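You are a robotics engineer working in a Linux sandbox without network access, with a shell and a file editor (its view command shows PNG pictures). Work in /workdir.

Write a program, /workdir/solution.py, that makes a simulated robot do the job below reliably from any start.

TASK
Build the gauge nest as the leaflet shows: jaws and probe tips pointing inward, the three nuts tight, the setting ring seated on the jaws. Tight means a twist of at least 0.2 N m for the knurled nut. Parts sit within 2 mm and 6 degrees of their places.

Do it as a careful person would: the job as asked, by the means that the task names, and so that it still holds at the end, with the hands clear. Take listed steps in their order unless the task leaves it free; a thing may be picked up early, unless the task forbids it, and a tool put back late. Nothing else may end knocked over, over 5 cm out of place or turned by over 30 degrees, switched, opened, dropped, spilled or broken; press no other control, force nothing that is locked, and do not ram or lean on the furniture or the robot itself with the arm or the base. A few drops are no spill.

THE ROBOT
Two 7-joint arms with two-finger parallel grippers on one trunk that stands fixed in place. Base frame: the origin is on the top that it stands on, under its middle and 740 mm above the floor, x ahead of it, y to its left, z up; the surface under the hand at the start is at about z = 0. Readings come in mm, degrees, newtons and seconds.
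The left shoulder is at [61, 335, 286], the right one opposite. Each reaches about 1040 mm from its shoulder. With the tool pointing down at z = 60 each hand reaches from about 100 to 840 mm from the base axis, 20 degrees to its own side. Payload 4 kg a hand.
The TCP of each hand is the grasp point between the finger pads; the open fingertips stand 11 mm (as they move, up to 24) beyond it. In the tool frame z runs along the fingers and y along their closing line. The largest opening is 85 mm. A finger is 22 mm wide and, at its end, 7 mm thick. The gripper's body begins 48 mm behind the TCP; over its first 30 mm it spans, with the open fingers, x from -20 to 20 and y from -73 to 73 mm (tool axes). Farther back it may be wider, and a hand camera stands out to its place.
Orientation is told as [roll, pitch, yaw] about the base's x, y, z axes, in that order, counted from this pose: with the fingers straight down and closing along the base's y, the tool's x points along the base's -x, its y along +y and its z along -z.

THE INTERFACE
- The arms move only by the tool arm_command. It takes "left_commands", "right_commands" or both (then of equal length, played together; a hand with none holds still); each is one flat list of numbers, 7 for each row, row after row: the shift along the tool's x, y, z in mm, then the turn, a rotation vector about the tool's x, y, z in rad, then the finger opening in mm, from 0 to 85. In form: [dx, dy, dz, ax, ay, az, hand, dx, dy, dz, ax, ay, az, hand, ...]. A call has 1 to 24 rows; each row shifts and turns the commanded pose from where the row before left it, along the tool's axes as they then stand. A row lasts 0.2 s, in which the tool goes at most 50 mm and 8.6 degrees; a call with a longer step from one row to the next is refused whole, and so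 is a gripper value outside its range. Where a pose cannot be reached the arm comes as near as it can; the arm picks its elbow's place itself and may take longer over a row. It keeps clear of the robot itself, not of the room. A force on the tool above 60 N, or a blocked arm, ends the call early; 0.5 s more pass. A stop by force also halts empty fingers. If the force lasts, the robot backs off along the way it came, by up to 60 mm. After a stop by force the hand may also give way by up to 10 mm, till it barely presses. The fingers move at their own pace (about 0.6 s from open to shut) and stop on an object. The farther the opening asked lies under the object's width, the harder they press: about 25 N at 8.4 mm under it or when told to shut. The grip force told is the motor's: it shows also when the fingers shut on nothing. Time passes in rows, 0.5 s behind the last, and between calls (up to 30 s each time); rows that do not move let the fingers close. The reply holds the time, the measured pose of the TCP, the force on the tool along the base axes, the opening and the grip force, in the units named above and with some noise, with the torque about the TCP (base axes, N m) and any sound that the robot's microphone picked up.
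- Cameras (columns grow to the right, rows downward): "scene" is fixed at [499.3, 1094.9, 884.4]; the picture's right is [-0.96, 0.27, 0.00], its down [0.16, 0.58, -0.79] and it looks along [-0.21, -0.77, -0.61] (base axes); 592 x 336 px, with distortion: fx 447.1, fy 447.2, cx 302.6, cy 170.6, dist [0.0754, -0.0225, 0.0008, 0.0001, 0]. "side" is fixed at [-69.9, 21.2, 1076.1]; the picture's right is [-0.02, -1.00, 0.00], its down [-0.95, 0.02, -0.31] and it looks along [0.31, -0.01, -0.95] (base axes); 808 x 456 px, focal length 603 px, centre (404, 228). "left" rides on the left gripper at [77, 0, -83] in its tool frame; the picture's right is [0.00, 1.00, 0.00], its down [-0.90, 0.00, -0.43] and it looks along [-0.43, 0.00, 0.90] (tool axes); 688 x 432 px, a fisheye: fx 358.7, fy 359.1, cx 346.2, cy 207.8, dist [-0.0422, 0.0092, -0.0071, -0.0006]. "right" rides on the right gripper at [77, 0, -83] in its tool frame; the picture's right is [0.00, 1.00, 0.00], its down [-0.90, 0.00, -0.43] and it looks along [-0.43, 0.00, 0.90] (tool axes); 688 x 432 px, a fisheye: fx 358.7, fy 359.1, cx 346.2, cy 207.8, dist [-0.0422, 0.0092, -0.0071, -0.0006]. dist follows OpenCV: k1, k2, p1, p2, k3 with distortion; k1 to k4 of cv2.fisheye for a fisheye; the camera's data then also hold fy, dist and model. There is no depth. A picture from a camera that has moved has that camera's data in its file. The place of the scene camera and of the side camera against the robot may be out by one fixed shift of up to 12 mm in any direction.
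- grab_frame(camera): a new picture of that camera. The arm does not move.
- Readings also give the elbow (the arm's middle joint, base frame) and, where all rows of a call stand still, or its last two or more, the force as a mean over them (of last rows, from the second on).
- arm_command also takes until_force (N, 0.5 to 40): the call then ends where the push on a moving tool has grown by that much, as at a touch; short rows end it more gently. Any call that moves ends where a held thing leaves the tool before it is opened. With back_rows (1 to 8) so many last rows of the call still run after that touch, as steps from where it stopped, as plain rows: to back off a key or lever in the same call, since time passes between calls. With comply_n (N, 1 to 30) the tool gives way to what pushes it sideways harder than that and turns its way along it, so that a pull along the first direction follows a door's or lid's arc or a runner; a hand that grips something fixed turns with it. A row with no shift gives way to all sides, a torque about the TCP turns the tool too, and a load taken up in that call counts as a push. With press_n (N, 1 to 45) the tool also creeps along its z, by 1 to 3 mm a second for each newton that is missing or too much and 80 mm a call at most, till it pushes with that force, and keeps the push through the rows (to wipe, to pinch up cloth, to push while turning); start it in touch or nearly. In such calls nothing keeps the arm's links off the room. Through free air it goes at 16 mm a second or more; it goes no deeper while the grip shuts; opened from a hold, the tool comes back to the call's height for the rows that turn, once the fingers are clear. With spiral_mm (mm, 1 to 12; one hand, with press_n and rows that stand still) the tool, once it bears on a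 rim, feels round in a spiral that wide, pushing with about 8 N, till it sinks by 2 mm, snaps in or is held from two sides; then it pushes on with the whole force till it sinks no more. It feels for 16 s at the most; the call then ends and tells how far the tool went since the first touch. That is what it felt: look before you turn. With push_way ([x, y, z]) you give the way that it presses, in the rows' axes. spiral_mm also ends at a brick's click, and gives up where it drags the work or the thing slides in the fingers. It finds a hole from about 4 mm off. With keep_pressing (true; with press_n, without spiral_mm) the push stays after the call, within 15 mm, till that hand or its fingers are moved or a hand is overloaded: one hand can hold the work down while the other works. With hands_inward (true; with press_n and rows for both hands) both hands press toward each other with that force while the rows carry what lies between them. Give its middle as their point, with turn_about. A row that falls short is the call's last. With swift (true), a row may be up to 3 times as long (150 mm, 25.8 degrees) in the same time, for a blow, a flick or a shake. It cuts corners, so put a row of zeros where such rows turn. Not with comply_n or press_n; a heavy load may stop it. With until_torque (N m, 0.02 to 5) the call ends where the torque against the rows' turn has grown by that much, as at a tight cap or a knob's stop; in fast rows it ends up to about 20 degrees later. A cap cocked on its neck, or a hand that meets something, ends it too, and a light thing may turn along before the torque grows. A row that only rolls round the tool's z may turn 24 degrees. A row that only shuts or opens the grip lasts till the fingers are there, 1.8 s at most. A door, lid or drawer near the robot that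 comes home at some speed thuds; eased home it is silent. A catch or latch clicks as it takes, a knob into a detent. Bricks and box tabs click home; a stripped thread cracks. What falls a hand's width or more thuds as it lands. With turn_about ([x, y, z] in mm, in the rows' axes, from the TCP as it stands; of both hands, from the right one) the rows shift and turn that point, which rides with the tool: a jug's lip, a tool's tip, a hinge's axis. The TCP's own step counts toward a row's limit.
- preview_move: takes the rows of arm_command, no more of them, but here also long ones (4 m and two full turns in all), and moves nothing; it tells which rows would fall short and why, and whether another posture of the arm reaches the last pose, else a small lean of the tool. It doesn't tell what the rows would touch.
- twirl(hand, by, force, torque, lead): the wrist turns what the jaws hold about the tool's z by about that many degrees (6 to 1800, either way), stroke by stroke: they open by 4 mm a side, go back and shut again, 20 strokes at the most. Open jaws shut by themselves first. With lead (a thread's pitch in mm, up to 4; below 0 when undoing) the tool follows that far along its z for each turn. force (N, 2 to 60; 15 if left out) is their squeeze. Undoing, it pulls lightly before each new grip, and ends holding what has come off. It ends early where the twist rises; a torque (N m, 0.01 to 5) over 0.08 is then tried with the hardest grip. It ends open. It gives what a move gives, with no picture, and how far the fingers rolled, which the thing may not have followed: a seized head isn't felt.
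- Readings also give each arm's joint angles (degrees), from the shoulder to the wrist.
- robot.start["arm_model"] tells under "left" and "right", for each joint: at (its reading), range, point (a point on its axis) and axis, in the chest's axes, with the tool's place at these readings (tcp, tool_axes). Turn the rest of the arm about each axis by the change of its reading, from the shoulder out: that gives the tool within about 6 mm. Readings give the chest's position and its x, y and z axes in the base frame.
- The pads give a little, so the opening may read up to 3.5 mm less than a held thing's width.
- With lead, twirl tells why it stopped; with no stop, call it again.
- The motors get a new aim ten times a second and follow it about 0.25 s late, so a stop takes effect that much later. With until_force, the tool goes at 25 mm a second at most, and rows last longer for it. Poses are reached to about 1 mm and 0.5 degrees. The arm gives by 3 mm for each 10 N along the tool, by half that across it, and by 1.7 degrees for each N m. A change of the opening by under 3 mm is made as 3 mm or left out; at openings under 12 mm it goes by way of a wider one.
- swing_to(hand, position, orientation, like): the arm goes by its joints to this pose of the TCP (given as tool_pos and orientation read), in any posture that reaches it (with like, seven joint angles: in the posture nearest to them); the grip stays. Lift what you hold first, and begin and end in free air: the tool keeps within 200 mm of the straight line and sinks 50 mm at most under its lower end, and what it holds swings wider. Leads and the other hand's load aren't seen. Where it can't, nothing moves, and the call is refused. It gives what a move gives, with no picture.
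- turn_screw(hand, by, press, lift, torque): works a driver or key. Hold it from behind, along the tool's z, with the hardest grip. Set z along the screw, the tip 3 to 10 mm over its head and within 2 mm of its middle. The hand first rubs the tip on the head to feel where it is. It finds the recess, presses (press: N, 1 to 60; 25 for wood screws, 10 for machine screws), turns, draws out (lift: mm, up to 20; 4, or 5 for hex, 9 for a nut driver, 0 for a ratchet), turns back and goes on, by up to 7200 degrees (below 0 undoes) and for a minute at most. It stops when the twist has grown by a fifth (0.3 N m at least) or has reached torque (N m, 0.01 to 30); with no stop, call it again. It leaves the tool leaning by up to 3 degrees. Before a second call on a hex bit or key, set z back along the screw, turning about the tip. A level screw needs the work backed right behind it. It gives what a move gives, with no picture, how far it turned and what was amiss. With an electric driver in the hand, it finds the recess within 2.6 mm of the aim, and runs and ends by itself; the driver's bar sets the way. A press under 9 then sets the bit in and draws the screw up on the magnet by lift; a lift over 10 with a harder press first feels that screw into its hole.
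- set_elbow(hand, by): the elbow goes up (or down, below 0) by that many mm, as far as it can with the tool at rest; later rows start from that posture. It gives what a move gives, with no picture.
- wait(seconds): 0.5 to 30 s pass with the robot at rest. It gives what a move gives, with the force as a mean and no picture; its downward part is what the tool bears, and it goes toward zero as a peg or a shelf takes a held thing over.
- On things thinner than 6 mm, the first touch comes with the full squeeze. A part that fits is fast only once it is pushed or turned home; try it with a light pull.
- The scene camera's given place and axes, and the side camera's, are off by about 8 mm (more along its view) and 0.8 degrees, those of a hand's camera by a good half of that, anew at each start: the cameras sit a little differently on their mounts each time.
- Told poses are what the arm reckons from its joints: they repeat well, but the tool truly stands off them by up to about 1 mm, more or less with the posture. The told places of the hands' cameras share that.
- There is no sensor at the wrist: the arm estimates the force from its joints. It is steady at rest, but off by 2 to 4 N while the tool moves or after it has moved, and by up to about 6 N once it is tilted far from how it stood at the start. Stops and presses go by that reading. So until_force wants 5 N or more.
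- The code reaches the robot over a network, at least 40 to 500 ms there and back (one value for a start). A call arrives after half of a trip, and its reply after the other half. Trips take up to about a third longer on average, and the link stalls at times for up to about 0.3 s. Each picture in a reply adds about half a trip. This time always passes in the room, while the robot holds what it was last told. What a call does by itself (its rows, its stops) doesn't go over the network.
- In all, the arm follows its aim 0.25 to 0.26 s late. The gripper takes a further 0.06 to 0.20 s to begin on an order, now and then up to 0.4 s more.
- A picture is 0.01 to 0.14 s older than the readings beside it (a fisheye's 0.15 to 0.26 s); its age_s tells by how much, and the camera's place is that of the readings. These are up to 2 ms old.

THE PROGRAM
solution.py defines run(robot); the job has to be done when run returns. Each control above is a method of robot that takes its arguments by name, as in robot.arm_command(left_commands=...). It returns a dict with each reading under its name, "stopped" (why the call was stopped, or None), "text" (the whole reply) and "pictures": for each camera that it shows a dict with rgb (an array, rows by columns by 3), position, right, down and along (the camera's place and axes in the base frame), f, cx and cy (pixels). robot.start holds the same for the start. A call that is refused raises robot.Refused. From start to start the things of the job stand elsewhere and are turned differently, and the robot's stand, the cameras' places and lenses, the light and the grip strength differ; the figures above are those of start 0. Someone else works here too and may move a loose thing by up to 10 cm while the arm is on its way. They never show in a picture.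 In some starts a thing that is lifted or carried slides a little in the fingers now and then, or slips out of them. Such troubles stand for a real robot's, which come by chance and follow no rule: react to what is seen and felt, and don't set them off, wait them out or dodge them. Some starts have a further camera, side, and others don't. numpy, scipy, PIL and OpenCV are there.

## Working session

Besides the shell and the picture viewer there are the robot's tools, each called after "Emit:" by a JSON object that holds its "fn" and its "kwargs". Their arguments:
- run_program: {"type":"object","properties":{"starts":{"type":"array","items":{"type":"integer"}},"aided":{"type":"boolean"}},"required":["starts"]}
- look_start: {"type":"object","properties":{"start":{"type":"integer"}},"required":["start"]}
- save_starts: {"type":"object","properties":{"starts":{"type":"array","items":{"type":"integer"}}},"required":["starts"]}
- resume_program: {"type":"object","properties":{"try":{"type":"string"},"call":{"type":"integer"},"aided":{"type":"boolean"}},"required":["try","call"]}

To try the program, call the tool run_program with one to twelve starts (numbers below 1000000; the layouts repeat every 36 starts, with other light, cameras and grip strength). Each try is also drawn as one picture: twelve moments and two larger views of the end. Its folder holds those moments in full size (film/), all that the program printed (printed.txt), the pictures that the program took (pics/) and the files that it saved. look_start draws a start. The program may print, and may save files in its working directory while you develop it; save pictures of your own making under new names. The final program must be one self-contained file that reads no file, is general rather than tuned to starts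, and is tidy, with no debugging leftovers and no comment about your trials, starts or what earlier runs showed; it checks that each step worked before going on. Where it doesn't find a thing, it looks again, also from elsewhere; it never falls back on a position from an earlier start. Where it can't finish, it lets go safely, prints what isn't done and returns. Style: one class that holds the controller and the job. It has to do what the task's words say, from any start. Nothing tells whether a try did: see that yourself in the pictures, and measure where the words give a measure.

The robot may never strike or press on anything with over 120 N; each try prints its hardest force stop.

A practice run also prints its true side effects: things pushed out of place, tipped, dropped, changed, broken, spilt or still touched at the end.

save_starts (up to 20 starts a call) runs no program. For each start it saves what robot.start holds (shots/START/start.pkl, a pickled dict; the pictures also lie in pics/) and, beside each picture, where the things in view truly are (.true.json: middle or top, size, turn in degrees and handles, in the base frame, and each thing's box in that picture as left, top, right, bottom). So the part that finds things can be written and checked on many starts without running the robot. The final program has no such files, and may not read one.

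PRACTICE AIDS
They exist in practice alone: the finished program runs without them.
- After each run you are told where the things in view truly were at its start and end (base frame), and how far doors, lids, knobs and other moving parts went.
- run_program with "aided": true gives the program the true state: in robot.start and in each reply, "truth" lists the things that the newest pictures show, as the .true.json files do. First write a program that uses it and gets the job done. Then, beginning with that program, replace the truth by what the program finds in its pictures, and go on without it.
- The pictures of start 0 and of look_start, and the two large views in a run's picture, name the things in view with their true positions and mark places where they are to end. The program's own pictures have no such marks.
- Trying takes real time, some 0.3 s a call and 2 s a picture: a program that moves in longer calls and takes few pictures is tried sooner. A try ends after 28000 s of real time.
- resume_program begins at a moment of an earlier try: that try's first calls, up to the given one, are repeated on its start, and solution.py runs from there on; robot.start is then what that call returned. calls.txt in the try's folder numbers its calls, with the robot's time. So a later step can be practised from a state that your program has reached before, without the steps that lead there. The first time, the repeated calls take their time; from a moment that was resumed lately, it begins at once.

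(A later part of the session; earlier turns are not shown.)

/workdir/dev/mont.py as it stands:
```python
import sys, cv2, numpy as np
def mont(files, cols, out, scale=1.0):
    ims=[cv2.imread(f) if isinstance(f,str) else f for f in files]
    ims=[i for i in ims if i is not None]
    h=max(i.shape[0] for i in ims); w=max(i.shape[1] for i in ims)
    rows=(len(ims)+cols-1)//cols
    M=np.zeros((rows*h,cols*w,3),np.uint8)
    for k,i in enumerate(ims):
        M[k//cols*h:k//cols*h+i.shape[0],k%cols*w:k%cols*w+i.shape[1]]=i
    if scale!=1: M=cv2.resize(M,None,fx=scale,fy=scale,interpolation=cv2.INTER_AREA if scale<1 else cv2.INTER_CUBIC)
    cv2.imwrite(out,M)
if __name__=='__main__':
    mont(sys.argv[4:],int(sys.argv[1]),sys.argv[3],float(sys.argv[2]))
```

View /workdir/v/m.png

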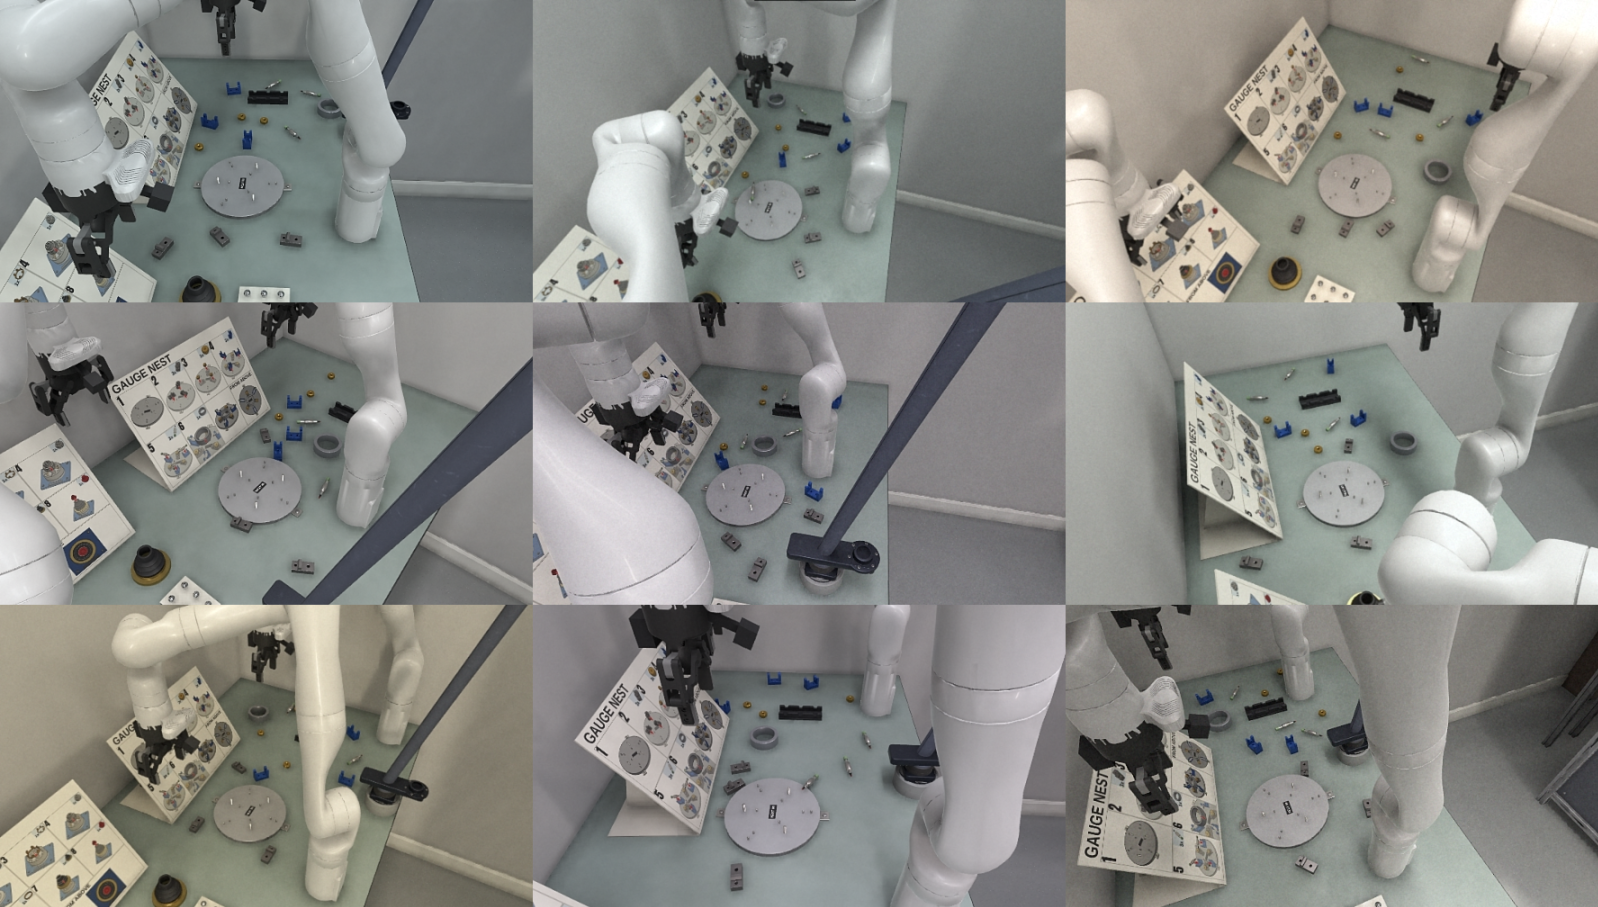

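```bash
cd /workdir && cat > dev/lib0.py <<'E'
import numpy as np, cv2, pickle
from scipy.spatial.transform import Rotation as Rot
R0=np.diag([-1.,1.,-1.])
def rmat(rpy): return Rot.from_euler('xyz',rpy,degrees=True).as_matrix()@R0
class B:
    def __init__(s,robot):
        s.r=robot; s.last=robot.start; s.g={'left':85,'right':85}; s.n=0
    def pose(s,h): return np.array(s.last[h+'_tool_pos'],float), rmat(s.last[h+'_orientation'])
    def rows(s,h,p,R,g=None,step=45,ang=8,p0=None,Rs=None):
        if p0 is None: p0,Rs=s.pose(h)
        if g is not None: s.g[h]=g
        rv=Rot.from_matrix(Rs.T@R).as_rotvec()
        n=int(max(1,np.ceil(np.linalg.norm(p-p0)/step),np.ceil(np.degrees(np.linalg.norm(rv))/ang)))
        out=[]
        for i in range(n):
            Ri=Rs@Rot.from_rotvec(rv*i/n).as_matrix()
            out.append(list(Ri.T@(p-p0)/n)+list(rv/n)+[s.g[h]])
        return out
    def send(s,h,rows,**k):
        for i in range(0,len(rows),24):
            s.last=s.r.arm_command(**{h+'_commands':[float(x) for r in rows[i:i+24] for x in r]},**k)
            if s.last['stopped']: print('STOP',s.last['stopped']); break
        return s.last
    def go(s,h,p,rpy,g=None,step=45,**k):
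        p=np.array(p,float); R=rmat(rpy) if len(np.shape(rpy))==1 else rpy
        s.send(h,s.rows(h,p,R,g,step),**k)
        print('go',h,p.round(1),rpy if len(np.shape(rpy))==1 else '','->',s.last[h+'_tool_pos'],s.last[h+'_orientation'],'F',s.last[h+'_contact_force'],'w',s.last[h+'_grip_width'],'t',s.last['time'],list(s.last['pictures']))
    def pic(s,c,name=None):
        r=s.r.grab_frame(camera=c)
        s.n+=1
        pickle.dump({k:v for k,v in r.items()},open(f'p_{name or s.n}.pkl','wb'))
        return r
E
cat dev/lib0.py > solution.py; cat >> solution.py <<'E'
def run(robot):
    b=B(robot)
    print([a for a in dir(robot) if not a.startswith('_')])
    b.go('right',[400,7,260],[0,0,0])
    print(b.last['text'])
    r=b.pic('right'); print(r['text'], r.keys())
    # leaflet
    for y in (7,110,-100):
        b.go('right',[470,y,200],[0,-35,0])
        b.r.wait(seconds=0.5); b.pic('right')
    for z in (230,140):
      for y in (150,50,-50,-150):
        b.go('right',[530 if z>200 else 480,y+7,z],[0,-35,0])
        b.r.wait(seconds=0.5); b.pic('right')
    b.go('right',[360,110,200],[0,0,0]); b.r.wait(seconds=0.5); b.pic('right')
    b.go('right',[330,110,110],[0,0,0]); b.r.wait(seconds=0.5); b.pic('right')
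    b.go('right',[192,165,90],[0,0,0]); b.r.wait(seconds=0.5); b.pic('right')
    b.go('right',[192,165,50],[0,0,0]); b.r.wait(seconds=0.5); b.pic('right')
    b.go('right',[192,165,150],[0,0,0])
    b.go('right',[275,3,150],[0,0,0])
    b.go('right',[275,3,50],[0,0,0]); b.r.wait(seconds=0.5); b.pic('right')
    b.go('right',[301,-191,150],[0,0,0])
    b.go('right',[301,-191,50],[0,0,0]); b.r.wait(seconds=0.5); b.pic('right')
    b.go('right',[431,-290,150],[0,0,0])
    b.go('right',[431,-290,70],[0,0,0]); b.r.wait(seconds=0.5); b.pic('right')
    b.go('right',[440,-109,150],[0,0,0])
    b.go('right',[430,-109,70],[0,0,0]); b.r.wait(seconds=0.5); b.pic('right')
    b.go('right',[400,-109,200],[0,0,0])
E
```

```text
(no output)
```

Emit:
{"fn": "run_program", "kwargs": {"starts": [0], "aided": true}}

```text
start 0: the program ran to its end; ended at 65 s after 65 calls; force stops 0; side effects: none; picture: runs/003_start0/film.png
truly, at the start (base frame, mm): stepped jaw middle [428.0, 194.0, 12.0], turned 126.0 degrees; probe cradle middle [431.0, -290.0, 18.0], turned 56.0 degrees; gauge probe middle [246.0, -345.0, 7.0], turned -158.0 degrees; stepped jaw middle [192.0, 165.0, 12.0], turned 24.0 degrees; probe cradle middle [500.0, -349.0, 18.0], turned 125.0 degrees; gauge probe middle [406.0, -203.0, 7.0], turned -166.0 degrees; stepped jaw middle [280.0, 307.0, 12.0], turned -60.0 degrees; probe cradle middle [124.0, 32.0, 18.0], turned 70.0 degrees; gauge probe middle [301.0, -191.0, 7.0], turned 147.0 degrees; setting ring middle [449.0, -109.0, 13.0], turned 128.0 degrees; knurled nut middle [275.0, 3.0, 7.0], turned -21.0 degrees; knurled nut middle [163.0, -347.0, 7.0], turned -158.0 degrees; knurled nut middle [147.0, -235.0, 7.0], turned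 -50.0 degrees; leaflet middle [587.0, 600.0, 133.0], turned -90.0 degrees; leaflet middle [626.0, 7.0, 133.0], turned -92.0 degrees; rubber boot middle [393.0, 428.0, 35.0], turned 180.0 degrees
truly, at the end (base frame, mm): stepped jaw middle [428.0, 194.0, 12.0], turned 126.0 degrees; probe cradle middle [431.0, -290.0, 18.0], turned 56.0 degrees; gauge probe middle [246.0, -345.0, 7.0], turned -158.0 degrees; stepped jaw middle [192.0, 165.0, 12.0], turned 24.0 degrees; probe cradle middle [500.0, -349.0, 18.0], turned 125.0 degrees; gauge probe middle [406.0, -203.0, 7.0], turned -166.0 degrees; stepped jaw middle [280.0, 307.0, 12.0], turned -60.0 degrees; probe cradle middle [124.0, 32.0, 18.0], turned 70.0 degrees; gauge probe middle [301.0, -191.0, 7.0], turned 147.0 degrees; setting ring middle [449.0, -109.0, 13.0], turned 128.0 degrees; knurled nut middle [275.0, 3.0, 7.0], turned -21.0 degrees; knurled nut middle [163.0, -347.0, 7.0], turned -158.0 degrees; knurled nut middle [147.0, -235.0, 7.0], turned -50.0 degrees; leaflet middle [587.0, 600.0, 133.0], turned -90.0 degrees; rubber boot middle [393.0, 428.0, 35.0], turned 180.0 degrees; leaflet middle [626.0, 7.0, 133.0], turned -92.0 degrees
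 F [0.7, 0.4, -0.7] w 85.1 t 12.2 []
go right [530.  57. 230.] [0, -35, 0] -> [529.8, 57.2, 228.8] [-0.1, -35.1, 0.1] F [-0.4, -0.7, -0.2] w 85.1 t 15.3 []
go right [530. -43. 230.] [0, -35, 0] -> [529.8, -43.7, 230.5] [0.1, -35.1, 0.0] F [-0.2, -1.5, -1.2] w 85.1 t 17.6 []
go right [ 530. -143.  230.] [0, -35, 0] -> [529.7, -142.8, 230.3] [0.0, -34.6, 0.1] F [1.1, -0.3, -1.2] w 85.1 t 19.9 []
go right [480. 157. 140.] [0, -35, 0] -> [482.5, 156.3, 139.8] [-0.3, -34.9, 0.1] F [1.1, -0.6, 0.7] w 85.1 t 23.9 []
go right [480.  57. 140.] [0, -35, 0] -> [479.5, 57.6, 139.0] [0.1, -35.2, -0.1] F [1.1, -1.0, -0.1] w 85.1 t 27.0 []
go right [480. -43. 140.] [0, -35, 0] -> [478.8, -43.4, 140.3] [0.2, -35.1, -0.1] F [0.5, -0.1, -1.1] w 85.1 t 29.3 []
go right [ 480. -143.  140.] [0, -35, 0] -> [480.4, -142.3, 140.1] [-0.4, -35.0, 0.2] F [0.6, -0.8, -0.5] w 85.1 t 32.0 []
go right [360. 110. 200.] [0, 0, 0] -> [360.4, 110.1, 200.7] [0.3, 0.3, -0.1] F [1.3, 0.4, -0.9] w 85.1 t 37.0 []
go right [330. 110. 110.] [0, 0, 0] -> [330.1, 109.4, 110.4] [0.0, -0.1, -0.1] F [1.9, 0.1, 0.0] w 85.1 t 40.0 []
go right [192. 165.  90.] [0, 0, 0] -> [192.2, 164.8, 89.4] [-0.1, -0.3, -0.2] F [-0.8, -1.5, 0.5] w 85.1 t 42.5 []
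go right [192. 165.  50.] [0, 0, 0] -> [191.4, 164.7, 50.4] [-0.1, -0.1, 0.5] F [1.0, -0.9, 0.2] w 85.1 t 44.4 []
go right [192. 165. 150.] [0, 0, 0] -> [192.7, 165.5, 149.0] [0.2, 0.3, -0.1] F [1.1, -1.1, 0.0] w 85.1 t 47.4 []
go right [275.   3. 150.] [0, 0, 0] -> [274.4, 1.9, 150.5] [-0.2, 0.0, -0.1] F [-0.2, -0.1, 0.5] w 85.1 t 49.2 []
go right [275.   3.  50.] [0, 0, 0] -> [276.1, 4.0, 51.3] [0.0, 0.0, -0.1] F [1.4, -0.5, 1.0] w 85.1 t 51.1 []
go right [ 301. -191.  150.] [0, 0, 0] -> [300.6, -191.5, 149.0] [0.3, 0.0, -0.1] F [2.5, -0.6, -1.0] w 85.1 t 53.8 []
go right [ 301. -191.   50.] [0, 0, 0] -> [301.3, -191.4, 50.0] [-0.1, 0.0, 0.3] F [0.0, 1.6, 0.4] w 85.1 t 55.0 []
go right [ 431. -290.  150.] [0, 0, 0] -> [430.2, -290.2, 150.8] [-0.2, -0.1, -0.1] F [-0.2, 1.5, 1.4] w 85.1 t 57.9 []
go right [ 431. -290.   70.] [0, 0, 0] -> [431.3, -289.4, 70.1] [0.2, 0.1, 0.0] F [0.2, -2.6, 0.1] w 85.1 t 58.8 []
go right [ 440. -109.  150.] [0, 0, 0] -> [439.8, -108.3, 150.0] [0.0, 0.0, -0.1] F [-0.9, -0.2, 0.1] w 85.1 t 61.6 []
go right [ 430. -109.   70.] [0, 0, 0] -> [429.7, -109.9, 69.0] [-0.1, 0.2, -0.1] F [-0.2, -0.1, 1.5] w 85.1 t 62.5 []
go right [ 400. -109.  200.] [0, 0, 0] -> [399.9, -109.4, 201.1] [0.0, -0.3, 0.3] F [1.1, -1.7, -0.4] w 85.1 t 65.0 []
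```

```bash
cd /workdir && ls runs/003_start0 runs/003_start0/pics | tr '\n' ' '; head -50 runs/003_start0/printed.txt | cut -c1-300; head -5 runs/003_start0/calls.txt | cut -c1-300
```

```text
runs/003_start0: calls.txt film film.png p_1.pkl p_10.pkl p_11.pkl p_12.pkl p_13.pkl p_14.pkl p_15.pkl p_16.pkl p_17.pkl p_18.pkl p_19.pkl p_2.pkl p_20.pkl p_3.pkl p_4.pkl p_5.pkl p_6.pkl p_7.pkl p_8.pkl p_9.pkl pics printed.txt solution.py  runs/003_start0/pics: 000_left.json 000_left.png 000_right.json 000_right.png 000_scene.json 000_scene.png 000_side.json 000_side.png 002_right.json 002_right.png 005_right.json 005_right.png 009_right.json 009_right.png 012_right.json 012_right.png 016_right.json 016_right.png 019_right.json 019_right.png 023_right.json 023_right.png 026_right.json 026_right.png 030_right.json 030_right.png 033_right.json 033_right.png 037_right.json 037_right.png 040_right.json 040_right.png 044_right.json 044_right.png 047_right.json 047_right.png 051_right.json 051_right.png 054_right.json 054_right.png 060_right.json 060_right.png 065_right.json 065_right.png 069_right.json 069_right.png 074_right.json 074_right.png ['Refused', 'start']
go right [400.   7. 260.] [0, 0, 0] -> [400.2, 7.4, 259.9] [0.0, 0.0, -0.1] F [0.6, -0.9, -0.1] w 85.1 t 1.5 []
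time: 1.5
left_tool_pos: [535.1, 454.4, 247.5]
left_orientation: [0.0, 0.0, -0.1]
left_contact_force: [0.1, -0.6, 0.2]
left_wrist_torque: [0.07, 0.02, 0.0]
left_grip_width: 85.1
left_gripper_force: 0.2
left_joint angles: [13.5, 32.3, 47.3, 82.8, -23.9, 75.4, -144.6]
left_elbow: [284.0, 284.2, 638.9]
right_tool_pos: [400.2, 7.4, 259.9]
right_orientation: [0.0, 0.0, -0.1]
right_contact_force: [0.6, -0.9, -0.1]
right_wrist_torque: [0.03, 0.09, 0.15]
right_grip_width: 85.1
right_gripper_force: 0.0
right_joint angles: [31.1, 27.1, -21.2, 82.0, 9.9, 72.8, 126.8]
right_elbow: [224.9, -237.0, 661.9]
right joints allow a turn about the tool's z of: [360.0, -90.0]
chest position: [-0.2, 0.2, 285.7]
chest axes: [[1.0, 0.0, 0.0], [0.0, 1.0, 0.0], [0.0, 0.0, 1.0]]
taken dict_keys(['stopped', 'text', 'taken', 'truth', 'pictures'])
go right [470.   7. 200.] [0, -35, 0] -> [469.7, 7.0, 200.5] [0.2, -35.0, 0.0] F [2.8, -0.1, -0.1] w 85.1 t 3.4 []
go right [470. 110. 200.] [0, -35, 0] -> [469.9, 110.2, 199.4] [-0.1, -34.9, 0.0] F [0.0, -1.7, -0.4] w 85.1 t 5.8 []
go right [ 470. -100.  200.] [0, -35, 0] -> [470.2, -100.3, 199.9] [0.1, -35.1, 0.0] F [0.0, -0.6, -0.9] w 85.1 t 8.6 []
go right [530. 157. 230.] [0, -35, 0] -> [529.9, 157.9, 230.7] [0.0, -35.1, 0.0] F [0.7, 0.4, -0.7] w 85.1 t 12.2 []
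go right [530.  57. 230.] [0, -35, 0] -> [529.8, 57.2, 228.8] [-0.1, -35.1, 0.1] F [-0.4, -0.7, -0.2] w 85.1 t 15.3 []
go right [530. -43. 230.] [0, -35, 0] -> [529.8, -43.7, 230.5] [0.1, -35.1, 0.0] F [-0.2, -1.5, -1.2] w 85.1 t 17.6 []
go right [ 530. -143.  230.] [0, -35, 0] -> [529.7, -142.8, 230.3] [0.0, -34.6, 0.1] F [1.1, -0.3, -1.2] w 85.1 t 19.9 []
go right [480. 157. 140.] [0, -35, 0] -> [482.5, 156.3, 139.8] [-0.3, -34.9, 0.1] F [1.1, -0.6, 0.7] w 85.1 t 23.9 []
go right [480.  57. 140.] [0, -35, 0] -> [479.5, 57.6, 139.0] [0.1, -35.2, -0.1] F [1.1, -1.0, -0.1] w 85.1 t 27.0 []
go right [480. -43. 140.] [0, -35, 0] -> [478.8, -43.4, 140.3] [0.2, -35.1, -0.1] F [0.5, -0.1, -1.1] w 85.1 t 29.3 []
go right [ 480. -143.  140.] [0, -35, 0] -> [480.4, -142.3, 140.1] [-0.4, -35.0, 0.2] F [0.6, -0.8, -0.5] w 85.1 t 32.0 []
go right [360. 110. 200.] [0, 0, 0] -> [360.4, 110.1, 200.7] [0.3, 0.3, -0.1] F [1.3, 0.4, -0.9] w 85.1 t 37.0 []
go right [330. 110. 110.] [0, 0, 0] -> [330.1, 109.4, 110.4] [0.0, -0.1, -0.1] F [1.9, 0.1, 0.0] w 85.1 t 40.0 []
go right [192. 165.  90.] [0, 0, 0] -> [192.2, 164.8, 89.4] [-0.1, -0.3, -0.2] F [-0.8, -1.5, 0.5] w 85.1 t 42.5 []
go right [192. 165.  50.] [0, 0, 0] -> [191.4, 164.7, 50.4] [-0.1, -0.1, 0.5] F [1.0, -0.9, 0.2] w 85.1 t 44.4 []
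go right [192. 165. 150.] [0, 0, 0] -> [192.7, 165.5, 149.0] [0.2, 0.3, -0.1] F [1.1, -1.1, 0.0] w 85.1 t 47.4 []
go right [275.   3. 150.] [0, 0, 0] -> [274.4, 1.9, 150.5] [-0.2, 0.0, -0.1] F [-0.2, -0.1, 0.5] w 85.1 t 49.2 []
go right [275.   3.  50.] [0, 0, 0] -> [276.1, 4.0, 51.3] [0.0, 0.0, -0.1] F [1.4, -0.5, 1.0] w 85.1 t 51.1 []
go right [ 301. -191.  150.] [0, 0, 0] -> [300.6, -191.5, 149.0] [0.3, 0.0, -0.1] F [2.5, -0.6, -1.0] w 85.1 t 53.8 []
go right [ 301. -191.   50.] [0, 0, 0] -> [301.3, -191.4, 50.0] [-0.1, 0.0, 0.3] F [0.0, 1.6, 0.4] w 85.1 t 55.0 []
go right [ 431. -290.  150.] [0, 0, 0] -> [430.2, -290.2, 150.8] [-0.2, -0.1, -0.1] F [-0.2, 1.5, 1.4] w 85.1 t 57.9 []
go right [ 431. -290.   70.] [0, 0, 0] -> [431.3, -289.4, 70.1] [0.2, 0.1, 0.0] F [0.2, -2.6, 0.1] w 85.1 t 58.8 []
go right [ 440. -109.  150.] [0, 0, 0] -> [439.8, -108.3, 150.0] [0.0, 0.0, -0.1] F [-0.9, -0.2, 0.1] w 85.1 t 61.6 []
go right [ 430. -109.   70.] [0, 0, 0] -> [429.7, -109.9, 69.0] [-0.1, 0.2, -0.1] F [-0.2, -0.1, 1.5] w 85.1 t 62.5 []
go right [ 400. -109.  200.] [0, 0, 0] -> [399.9, -109.4, 201.1] [0.0, -0.3, 0.3] F [1.1, -1.7, -0.4] w 85.1 t 65.0 []
1 1.5 s arm_command
2 1.5 s grab_frame
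3 3.4 s arm_command
4 4.4 s wait
5 4.5 s grab_frame
```

```bash
cd /workdir && python3 - <<'E'
import cv2,sys
sys.path.insert(0,'dev')
from mont import mont
d='runs/003_start0/pics/'
ims=[cv2.rotate(cv2.imread(d+f'{n:03d}_right.png'),cv2.ROTATE_180) for n in (5,16,19,23,26,30)]
mont(ims,2,'v/m.png',1.2)
E
```

```text
(no output)
```

View /workdir/v/m.png

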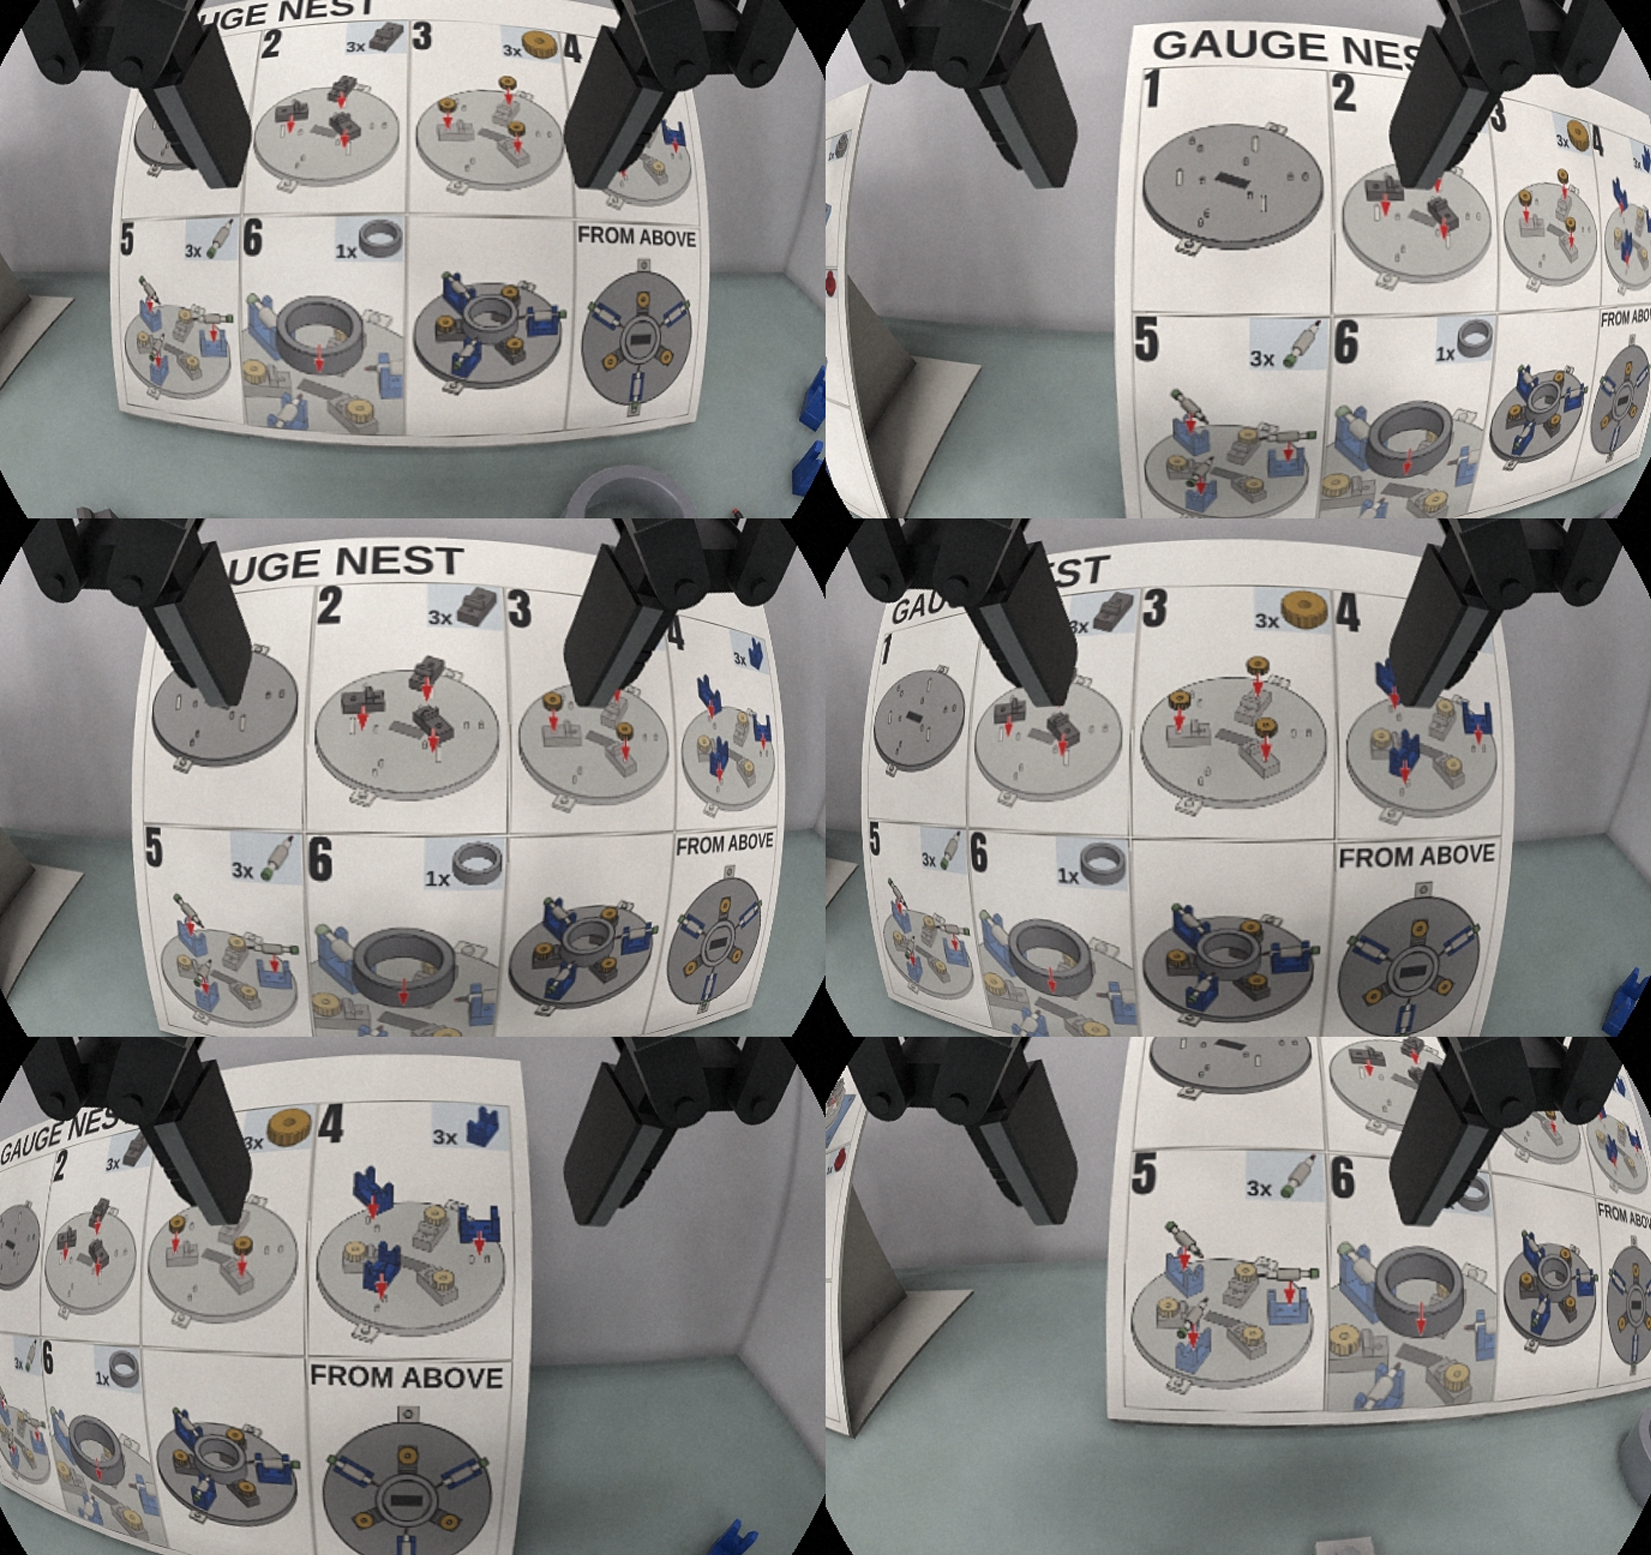

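```bash
cd /workdir && python3 - <<'E'
import cv2,sys
sys.path.insert(0,'dev')
from mont import mont
d='runs/003_start0/pics/'
def c(n,x,y,w=190,h=170,s=3):
    im=cv2.rotate(cv2.imread(d+f'{n:03d}_right.png'),cv2.ROTATE_180)
    return cv2.resize(im[y:y+h,x:x+w],None,fx=s,fy=s,interpolation=cv2.INTER_CUBIC)
mont([c(19,245,85),c(23,250,85),c(26,255,90),c(30,245,140),c(33,250,130),c(40,245,130)],3,'v/m.png',1)
mont([d+f'{n:03d}_right.png' for n in (47,54,60,65,69,74)],2,'v/m2.png',1.2)
E
```

```text
(no output)
```

View /workdir/v/m.png

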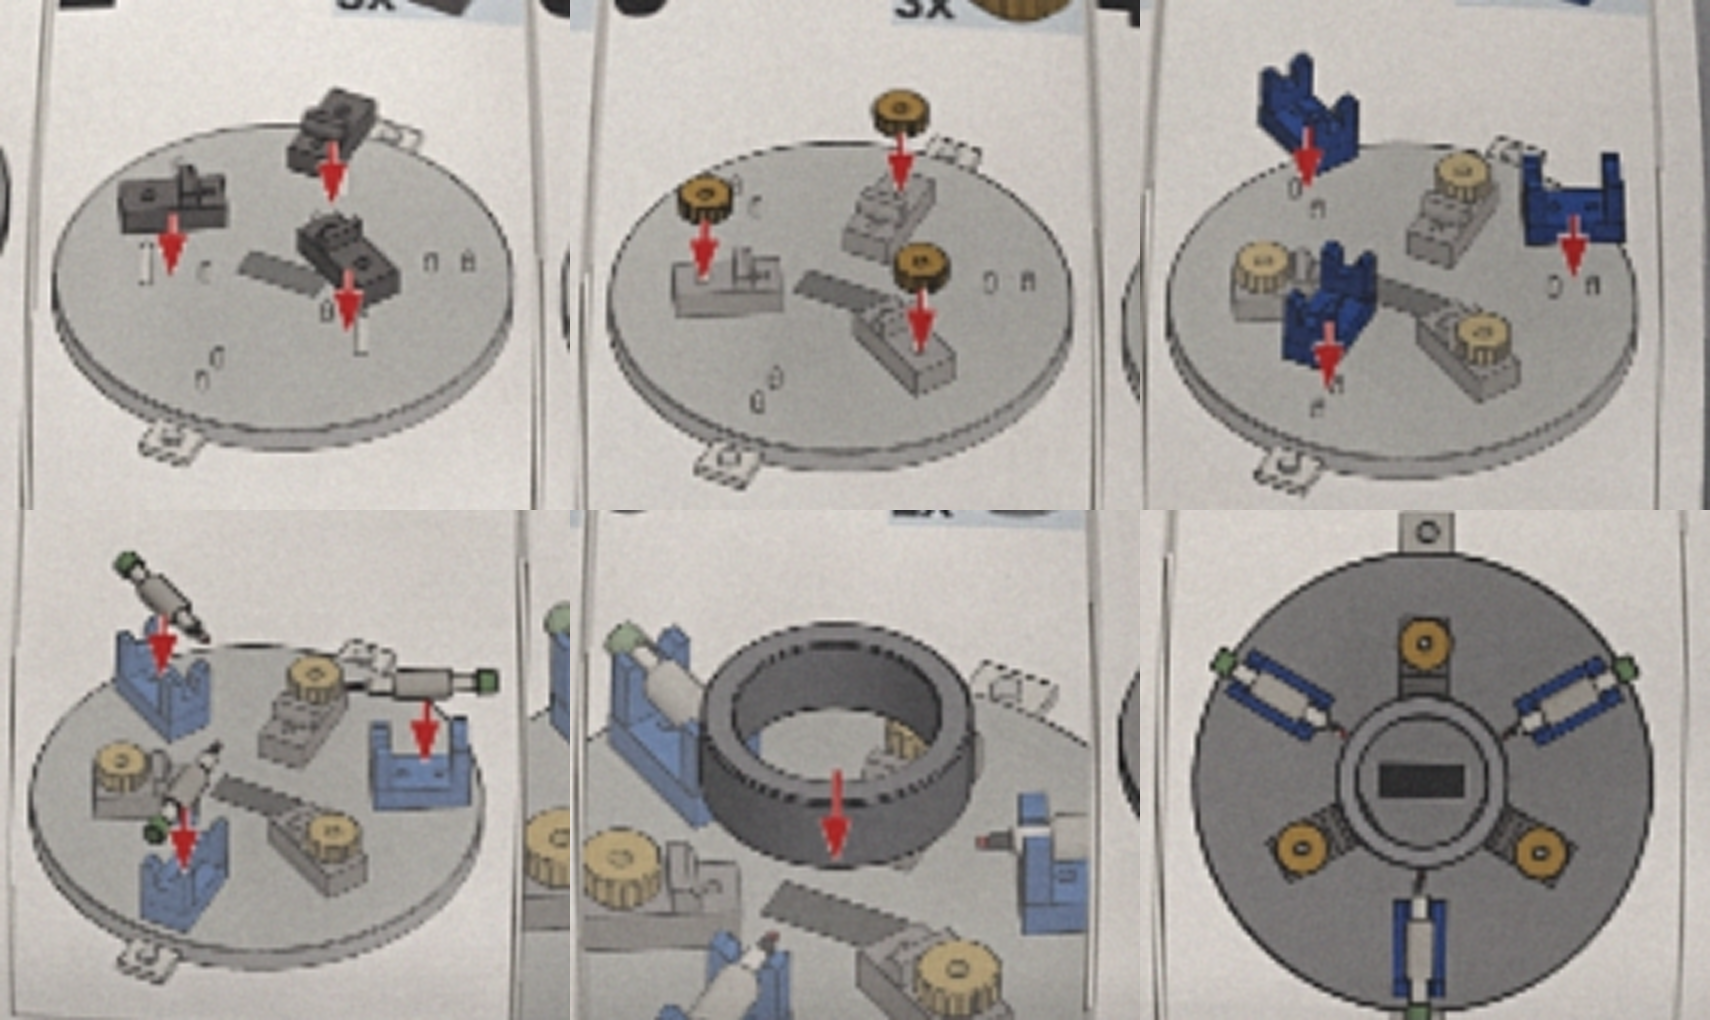

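View /workdir/v/m2.png

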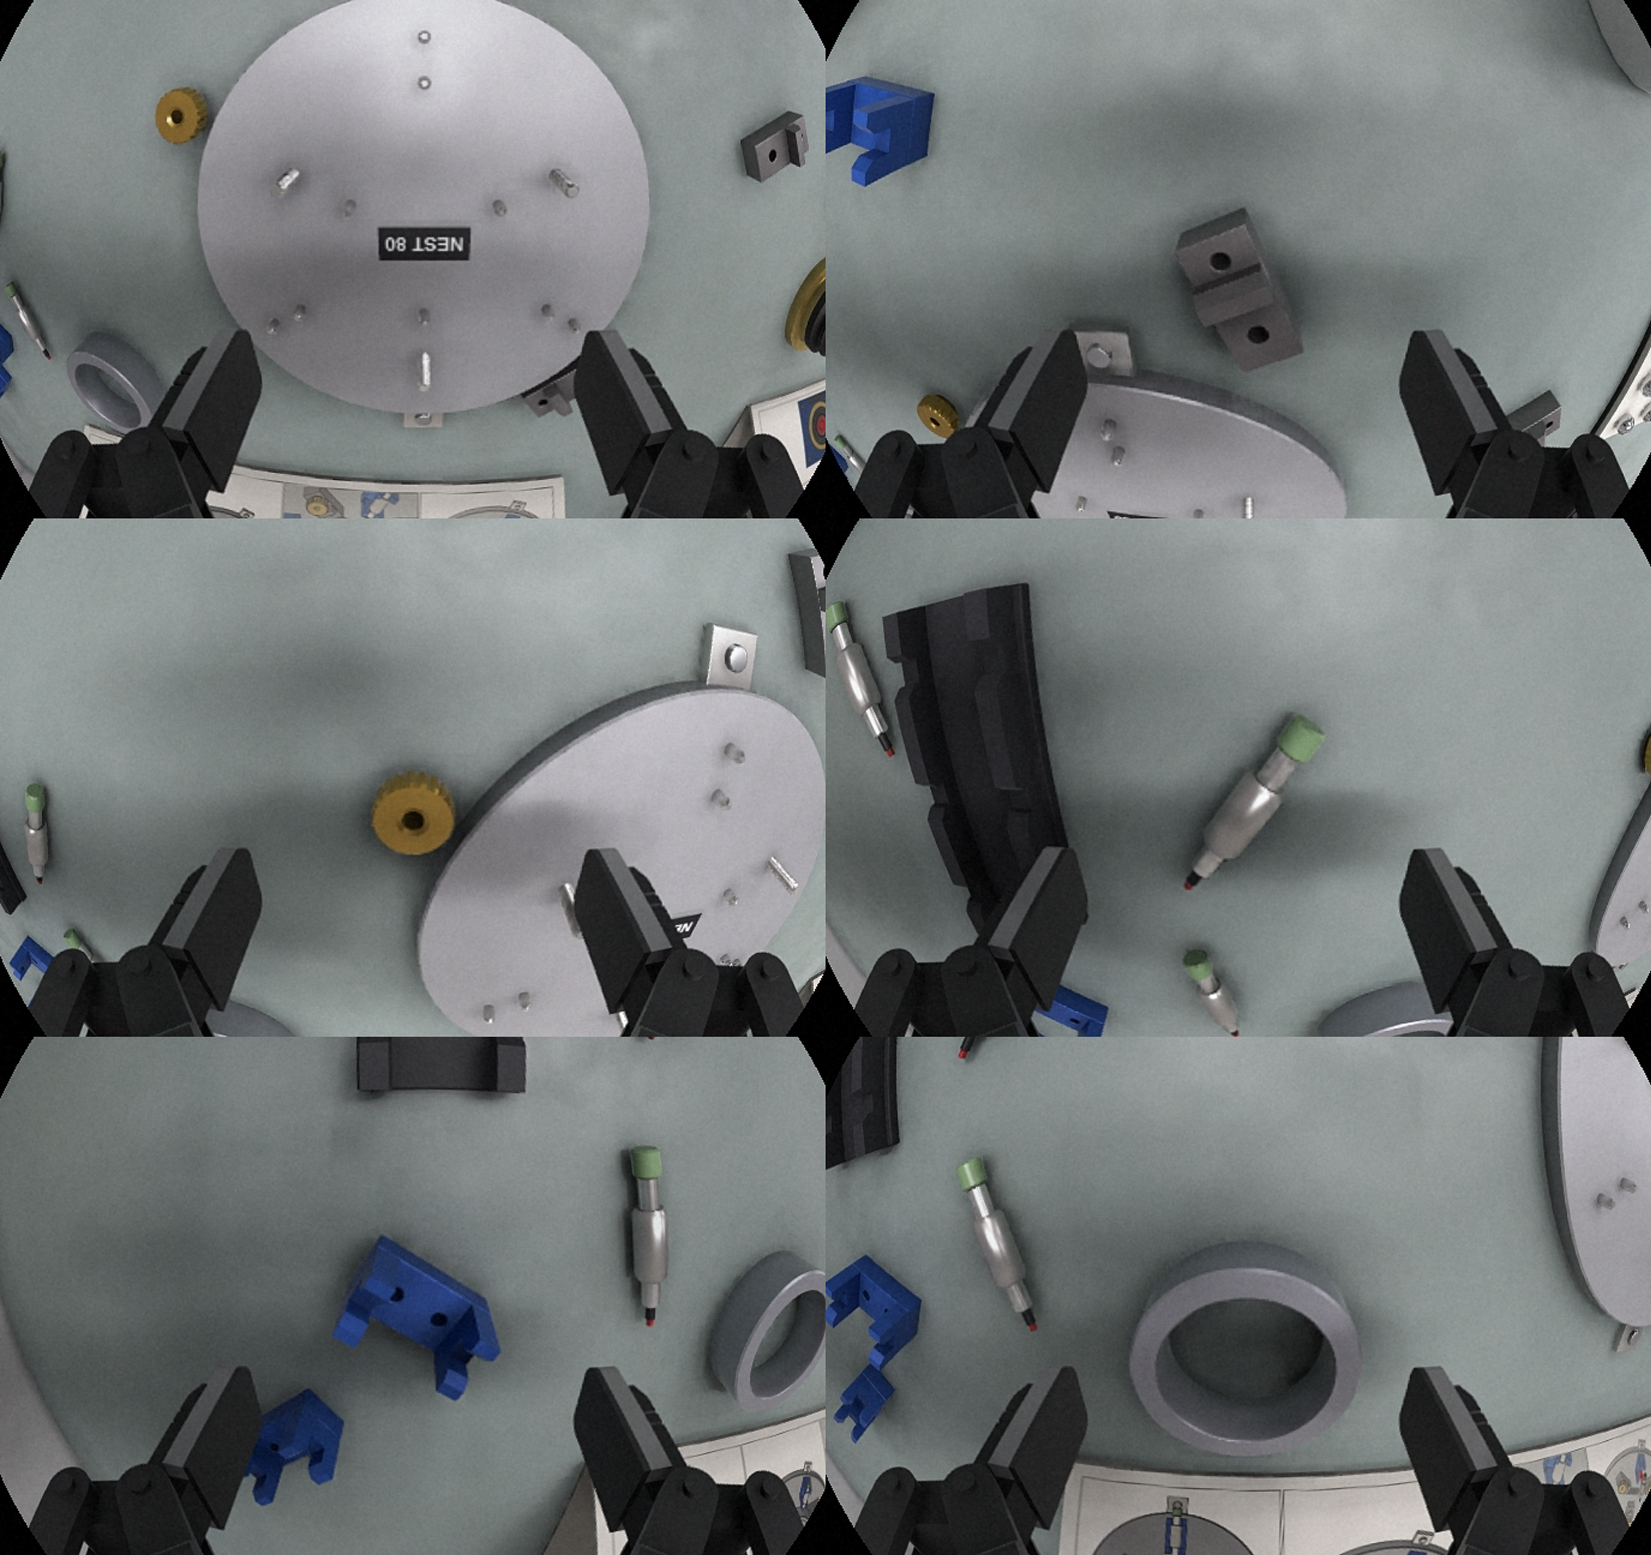

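```bash
cd /workdir && python3 - <<'E'
import pickle, numpy as np, sys
sys.path.insert(0,'dev')
from lib0 import *
for i in range(0,36,4):
    s=pickle.load(open(f'shots/{i}/start.pkl','rb'))
    for h in ('left','right'):
        p=s['pictures'][h]; R=rmat(s[h+'_orientation']); t=np.array(s[h+'_tool_pos'])
        am=s['arm_model'][h]
        print(i,h,(R.T@(np.array(p['position'])-t)).round(2),(R.T@np.array(p['right'])).round(4),(R.T@np.array(p['along'])).round(4),p['f'],p['fy'],p['cx'],p['cy'],p['dist'], (np.array(am['tcp'])+np.array(s['chest position'])-t).round(1))
E
cat dev/lib0.py > solution.py; cat >> solution.py <<'E'
class C(B):
    def __init__(s,robot):
        super().__init__(robot); s.cmd={h:s.pose(h) for h in s.g}
    def mv(s,h,p,rpy,g=None,step=45,hold=0,quiet=False,**k):
        p=np.array(p,float); R=rmat(rpy) if len(np.shape(rpy))==1 else rpy
        rows=s.rows(h,p,R,g,step,8,*s.cmd[h])+[[0]*6+[s.g[h]]]*hold
        s.send(h,rows,**k); s.cmd[h]=(p,R)
        q,Q=s.pose(h)
        if not quiet: print('mv',h,p.round(1),'err',(q-p).round(2),np.degrees(Rot.from_matrix(Q@R.T).as_rotvec()).round(2),'F',s.last[h+'_contact_force'],'w',s.last[h+'_grip_width'],'t',s.last['time'])
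    def view(s,h,target,dist,yaw,pitch,name):
        # camera axis through target
        R=Rot.from_euler('z',yaw,degrees=True).as_matrix()@rmat([0,pitch,0])
        ax=R@np.array([-0.43,0,0.903]); cam=np.array(target)-ax*dist
        s.mv(h,cam-R@np.array([76.3,0,-82.5]),R,hold=1)
        r=s.r.grab_frame(camera=h); r['reading']={k:v for k,v in s.last.items() if k not in('pictures','truth')}
        pickle.dump(r,open(f'p_{name}.pkl','wb'))
def run(robot):
    b=C(robot); h='right'
    b.mv(h,[400,7,260],[0,0,0])
    for i in range(3): b.mv(h,[400,7,260],[0,0,0])
    for i in range(8): b.mv(h,[400+0.3*(i+1),7,260],[0,0,0])
    for i in range(8): b.mv(h,[402.4-0.3*(i+1),7,260-0.3*(i+1)],[0,0,0])
    for i in range(4): b.mv(h,[400,7,257.6],[0,0,0.3*(i+1)])
    for i in range(3):
        b.mv(h,[400,7,200],[0,0,0]); b.mv(h,[400,7,260],[0,0,0])
    for k,yaw in enumerate((0,45,90,135,180)):
        b.view(h,[330,110,12],200,-yaw,10,f'plate{k}')
    b.view(h,[330,110,12],200,-90,10,f'plate5')
    b.view(h,[330,110,12],200,0,25,f'plate6')
    b.view(h,[330,110,12],200,50,0,f'plate7')
    b.view(h,[395,110,22],140,0,-25,f'plate8')
    b.view(h,[365,110,22],140,-90,-25,f'plate9')
    b.view(h,[250,110,22],140,-90,-25,f'plate10')
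    b.mv(h,[300,110,200],[0,0,0])
    for nm,t,yaws in (('jaw',[192,165,12],(24,-21,-66,-156)),('nut',[147,-235,7],(0,-90)),('probe',[301,-191,7],(57,-33)),('cradle',[431,-290,18],(56,11,-34,-124)),('ring',[449,-109,13],(0,-90))):
        b.mv(h,[t[0],t[1],200],[0,0,0],quiet=True)
        for k,yaw in enumerate(yaws):
            try:
                b.view(h,t,145,yaw,15,f'{nm}{k}a')
                if not (nm=='nut' and yaw==0) and not(nm=='jaw' and yaw>0) and not (nm=='ring' and yaw==0): b.view(h,t,165,yaw,-30,f'{nm}{k}b'); b.view(h,t,165,yaw,0,f'{nm}{k}c')
            except robot.Refused as e: print(e)
        b.mv(h,[t[0],t[1],200],[0,0,yaw],quiet=True)
E
```

```text
0 left [ 76.1    0.27 -82.8 ] [4.e-04 1.e+00 1.e-04] [-0.4291  0.      0.9033] 358.7 359.1 346.2 207.8 [-0.0422  0.0092 -0.0071 -0.0006] [-0.3  0.5  0.1]
0 right [ 76.4   -0.33 -82.3 ] [-3.e-04  1.e+00 -2.e-04] [-4.289e-01  1.000e-04  9.034e-01] 358.7 359.1 346.2 207.8 [-0.0422  0.0092 -0.0071 -0.0006] [-0.3  0.5  0. ]
4 left [ 7.586e+01 -4.000e-02 -8.303e+01] [ 1.e-04  1.e+00 -4.e-04] [-4.299e-01  4.000e-04  9.029e-01] 358.7 359.1 346.2 207.8 [-0.0422  0.0092 -0.0071 -0.0006] [0.1 0.1 0.2]
4 right [ 76.7  -0.4 -82.1] [ 5.e-04  1.e+00 -2.e-04] [-4.298e-01  4.000e-04  9.029e-01] 358.7 359.1 346.2 207.8 [-0.0422  0.0092 -0.0071 -0.0006] [ 0.2 -0.  -0.1]
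8 left [ 76.4   0.8 -82.8] [-1.e-04  1.e+00  3.e-04] [-4.308e-01 -3.000e-04  9.025e-01] 358.7 359.1 346.2 207.8 [-0.0422  0.0092 -0.0071 -0.0006] [0.1 0.4 0.2]
8 right [ 76.16   0.1  -82.03] [-1.e-04  1.e+00  8.e-04] [-4.303e-01 -7.000e-04  9.027e-01] 358.7 359.1 346.2 207.8 [-0.0422  0.0092 -0.0071 -0.0006] [ 0.3  0.2 -0.1]
12 left [ 76.5  -0.6 -82.6] [ 7.e-04  1.e+00 -2.e-03] [-0.4312  0.0022  0.9022] 358.7 359.1 346.2 207.8 [-0.0422  0.0092 -0.0071 -0.0006] [ 0.   0.2 -0.1]
12 right [ 77.2  -0.4 -82.3] [ 1.0e-04  1.0e+00 -2.4e-03] [-0.4303  0.0023  0.9027] 358.7 359.1 346.2 207.8 [-0.0422  0.0092 -0.0071 -0.0006] [ 0.1  0.3 -0.1]
16 left [ 76.1   0.6 -82.5] [-4.e-04  1.e+00 -3.e-04] [-4.304e-01  1.000e-04  9.026e-01] 358.7 359.1 346.2 207.8 [-0.0422  0.0092 -0.0071 -0.0006] [ 0.2  0.3 -0. ]
16 right [ 76.5   0.  -82.1] [-8.e-04  1.e+00 -1.e-04] [-4.305e-01 -2.000e-04  9.026e-01] 358.7 359.1 346.2 207.8 [-0.0422  0.0092 -0.0071 -0.0006] [0.5 0.  0. ]
20 left [ 7.64e+01  3.00e-02 -8.28e+01] [ 2.e-03  1.e+00 -3.e-04] [-0.4295  0.0011  0.9031] 358.7 359.1 346.2 207.8 [-0.0422  0.0092 -0.0071 -0.0006] [ 0.2 -0.2  0. ]
20 right [ 7.656e+01 -4.000e-02 -8.253e+01] [ 1.7e-03  1.0e+00 -3.0e-04] [-0.4291  0.0011  0.9032] 358.7 359.1 346.2 207.8 [-0.0422  0.0092 -0.0071 -0.0006] [0.1 0.  0.1]
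24 left [ 76.8  -0.8 -82.6] [-2.e-04  1.e+00 -5.e-04] [-4.299e-01  4.000e-04  9.029e-01] 358.7 359.1 346.2 207.8 [-0.0422  0.0092 -0.0071 -0.0006] [ 0.   0.3 -0. ]
24 right [ 77.4   -0.64 -82.2 ] [3.e-04 1.e+00 0.e+00] [-4.292e-01  1.000e-04  9.032e-01] 358.7 359.1 346.2 207.8 [-0.0422  0.0092 -0.0071 -0.0006] [0.  0.1 0.2]
28 left [ 76.7   -0.63 -82.9 ] [0.e+00 1.e+00 1.e-04] [-4.306e-01 -1.000e-04  9.026e-01] 358.7 359.1 346.2 207.8 [-0.0422  0.0092 -0.0071 -0.0006] [-0.3  0.2  0.1]
28 right [ 77.    -0.43 -82.3 ] [ 5.e-04  1.e+00 -1.e-04] [-4.297e-01  3.000e-04  9.030e-01] 358.7 359.1 346.2 207.8 [-0.0422  0.0092 -0.0071 -0.0006] [0.1 0.3 0.1]
32 left [ 76.2    0.54 -82.9 ] [-7.0e-04  1.0e+00  1.2e-03] [-0.4298 -0.0015  0.9029] 358.7 359.1 346.2 207.8 [-0.0422  0.0092 -0.0071 -0.0006] [0.  0.4 0.2]
32 right [ 76.5   0.  -82.5] [-9.e-04  1.e+00  2.e-04] [-4.307e-01 -6.000e-04  9.025e-01] 358.7 359.1 346.2 207.8 [-0.0422  0.0092 -0.0071 -0.0006] [0.2 0.4 0.1]
```

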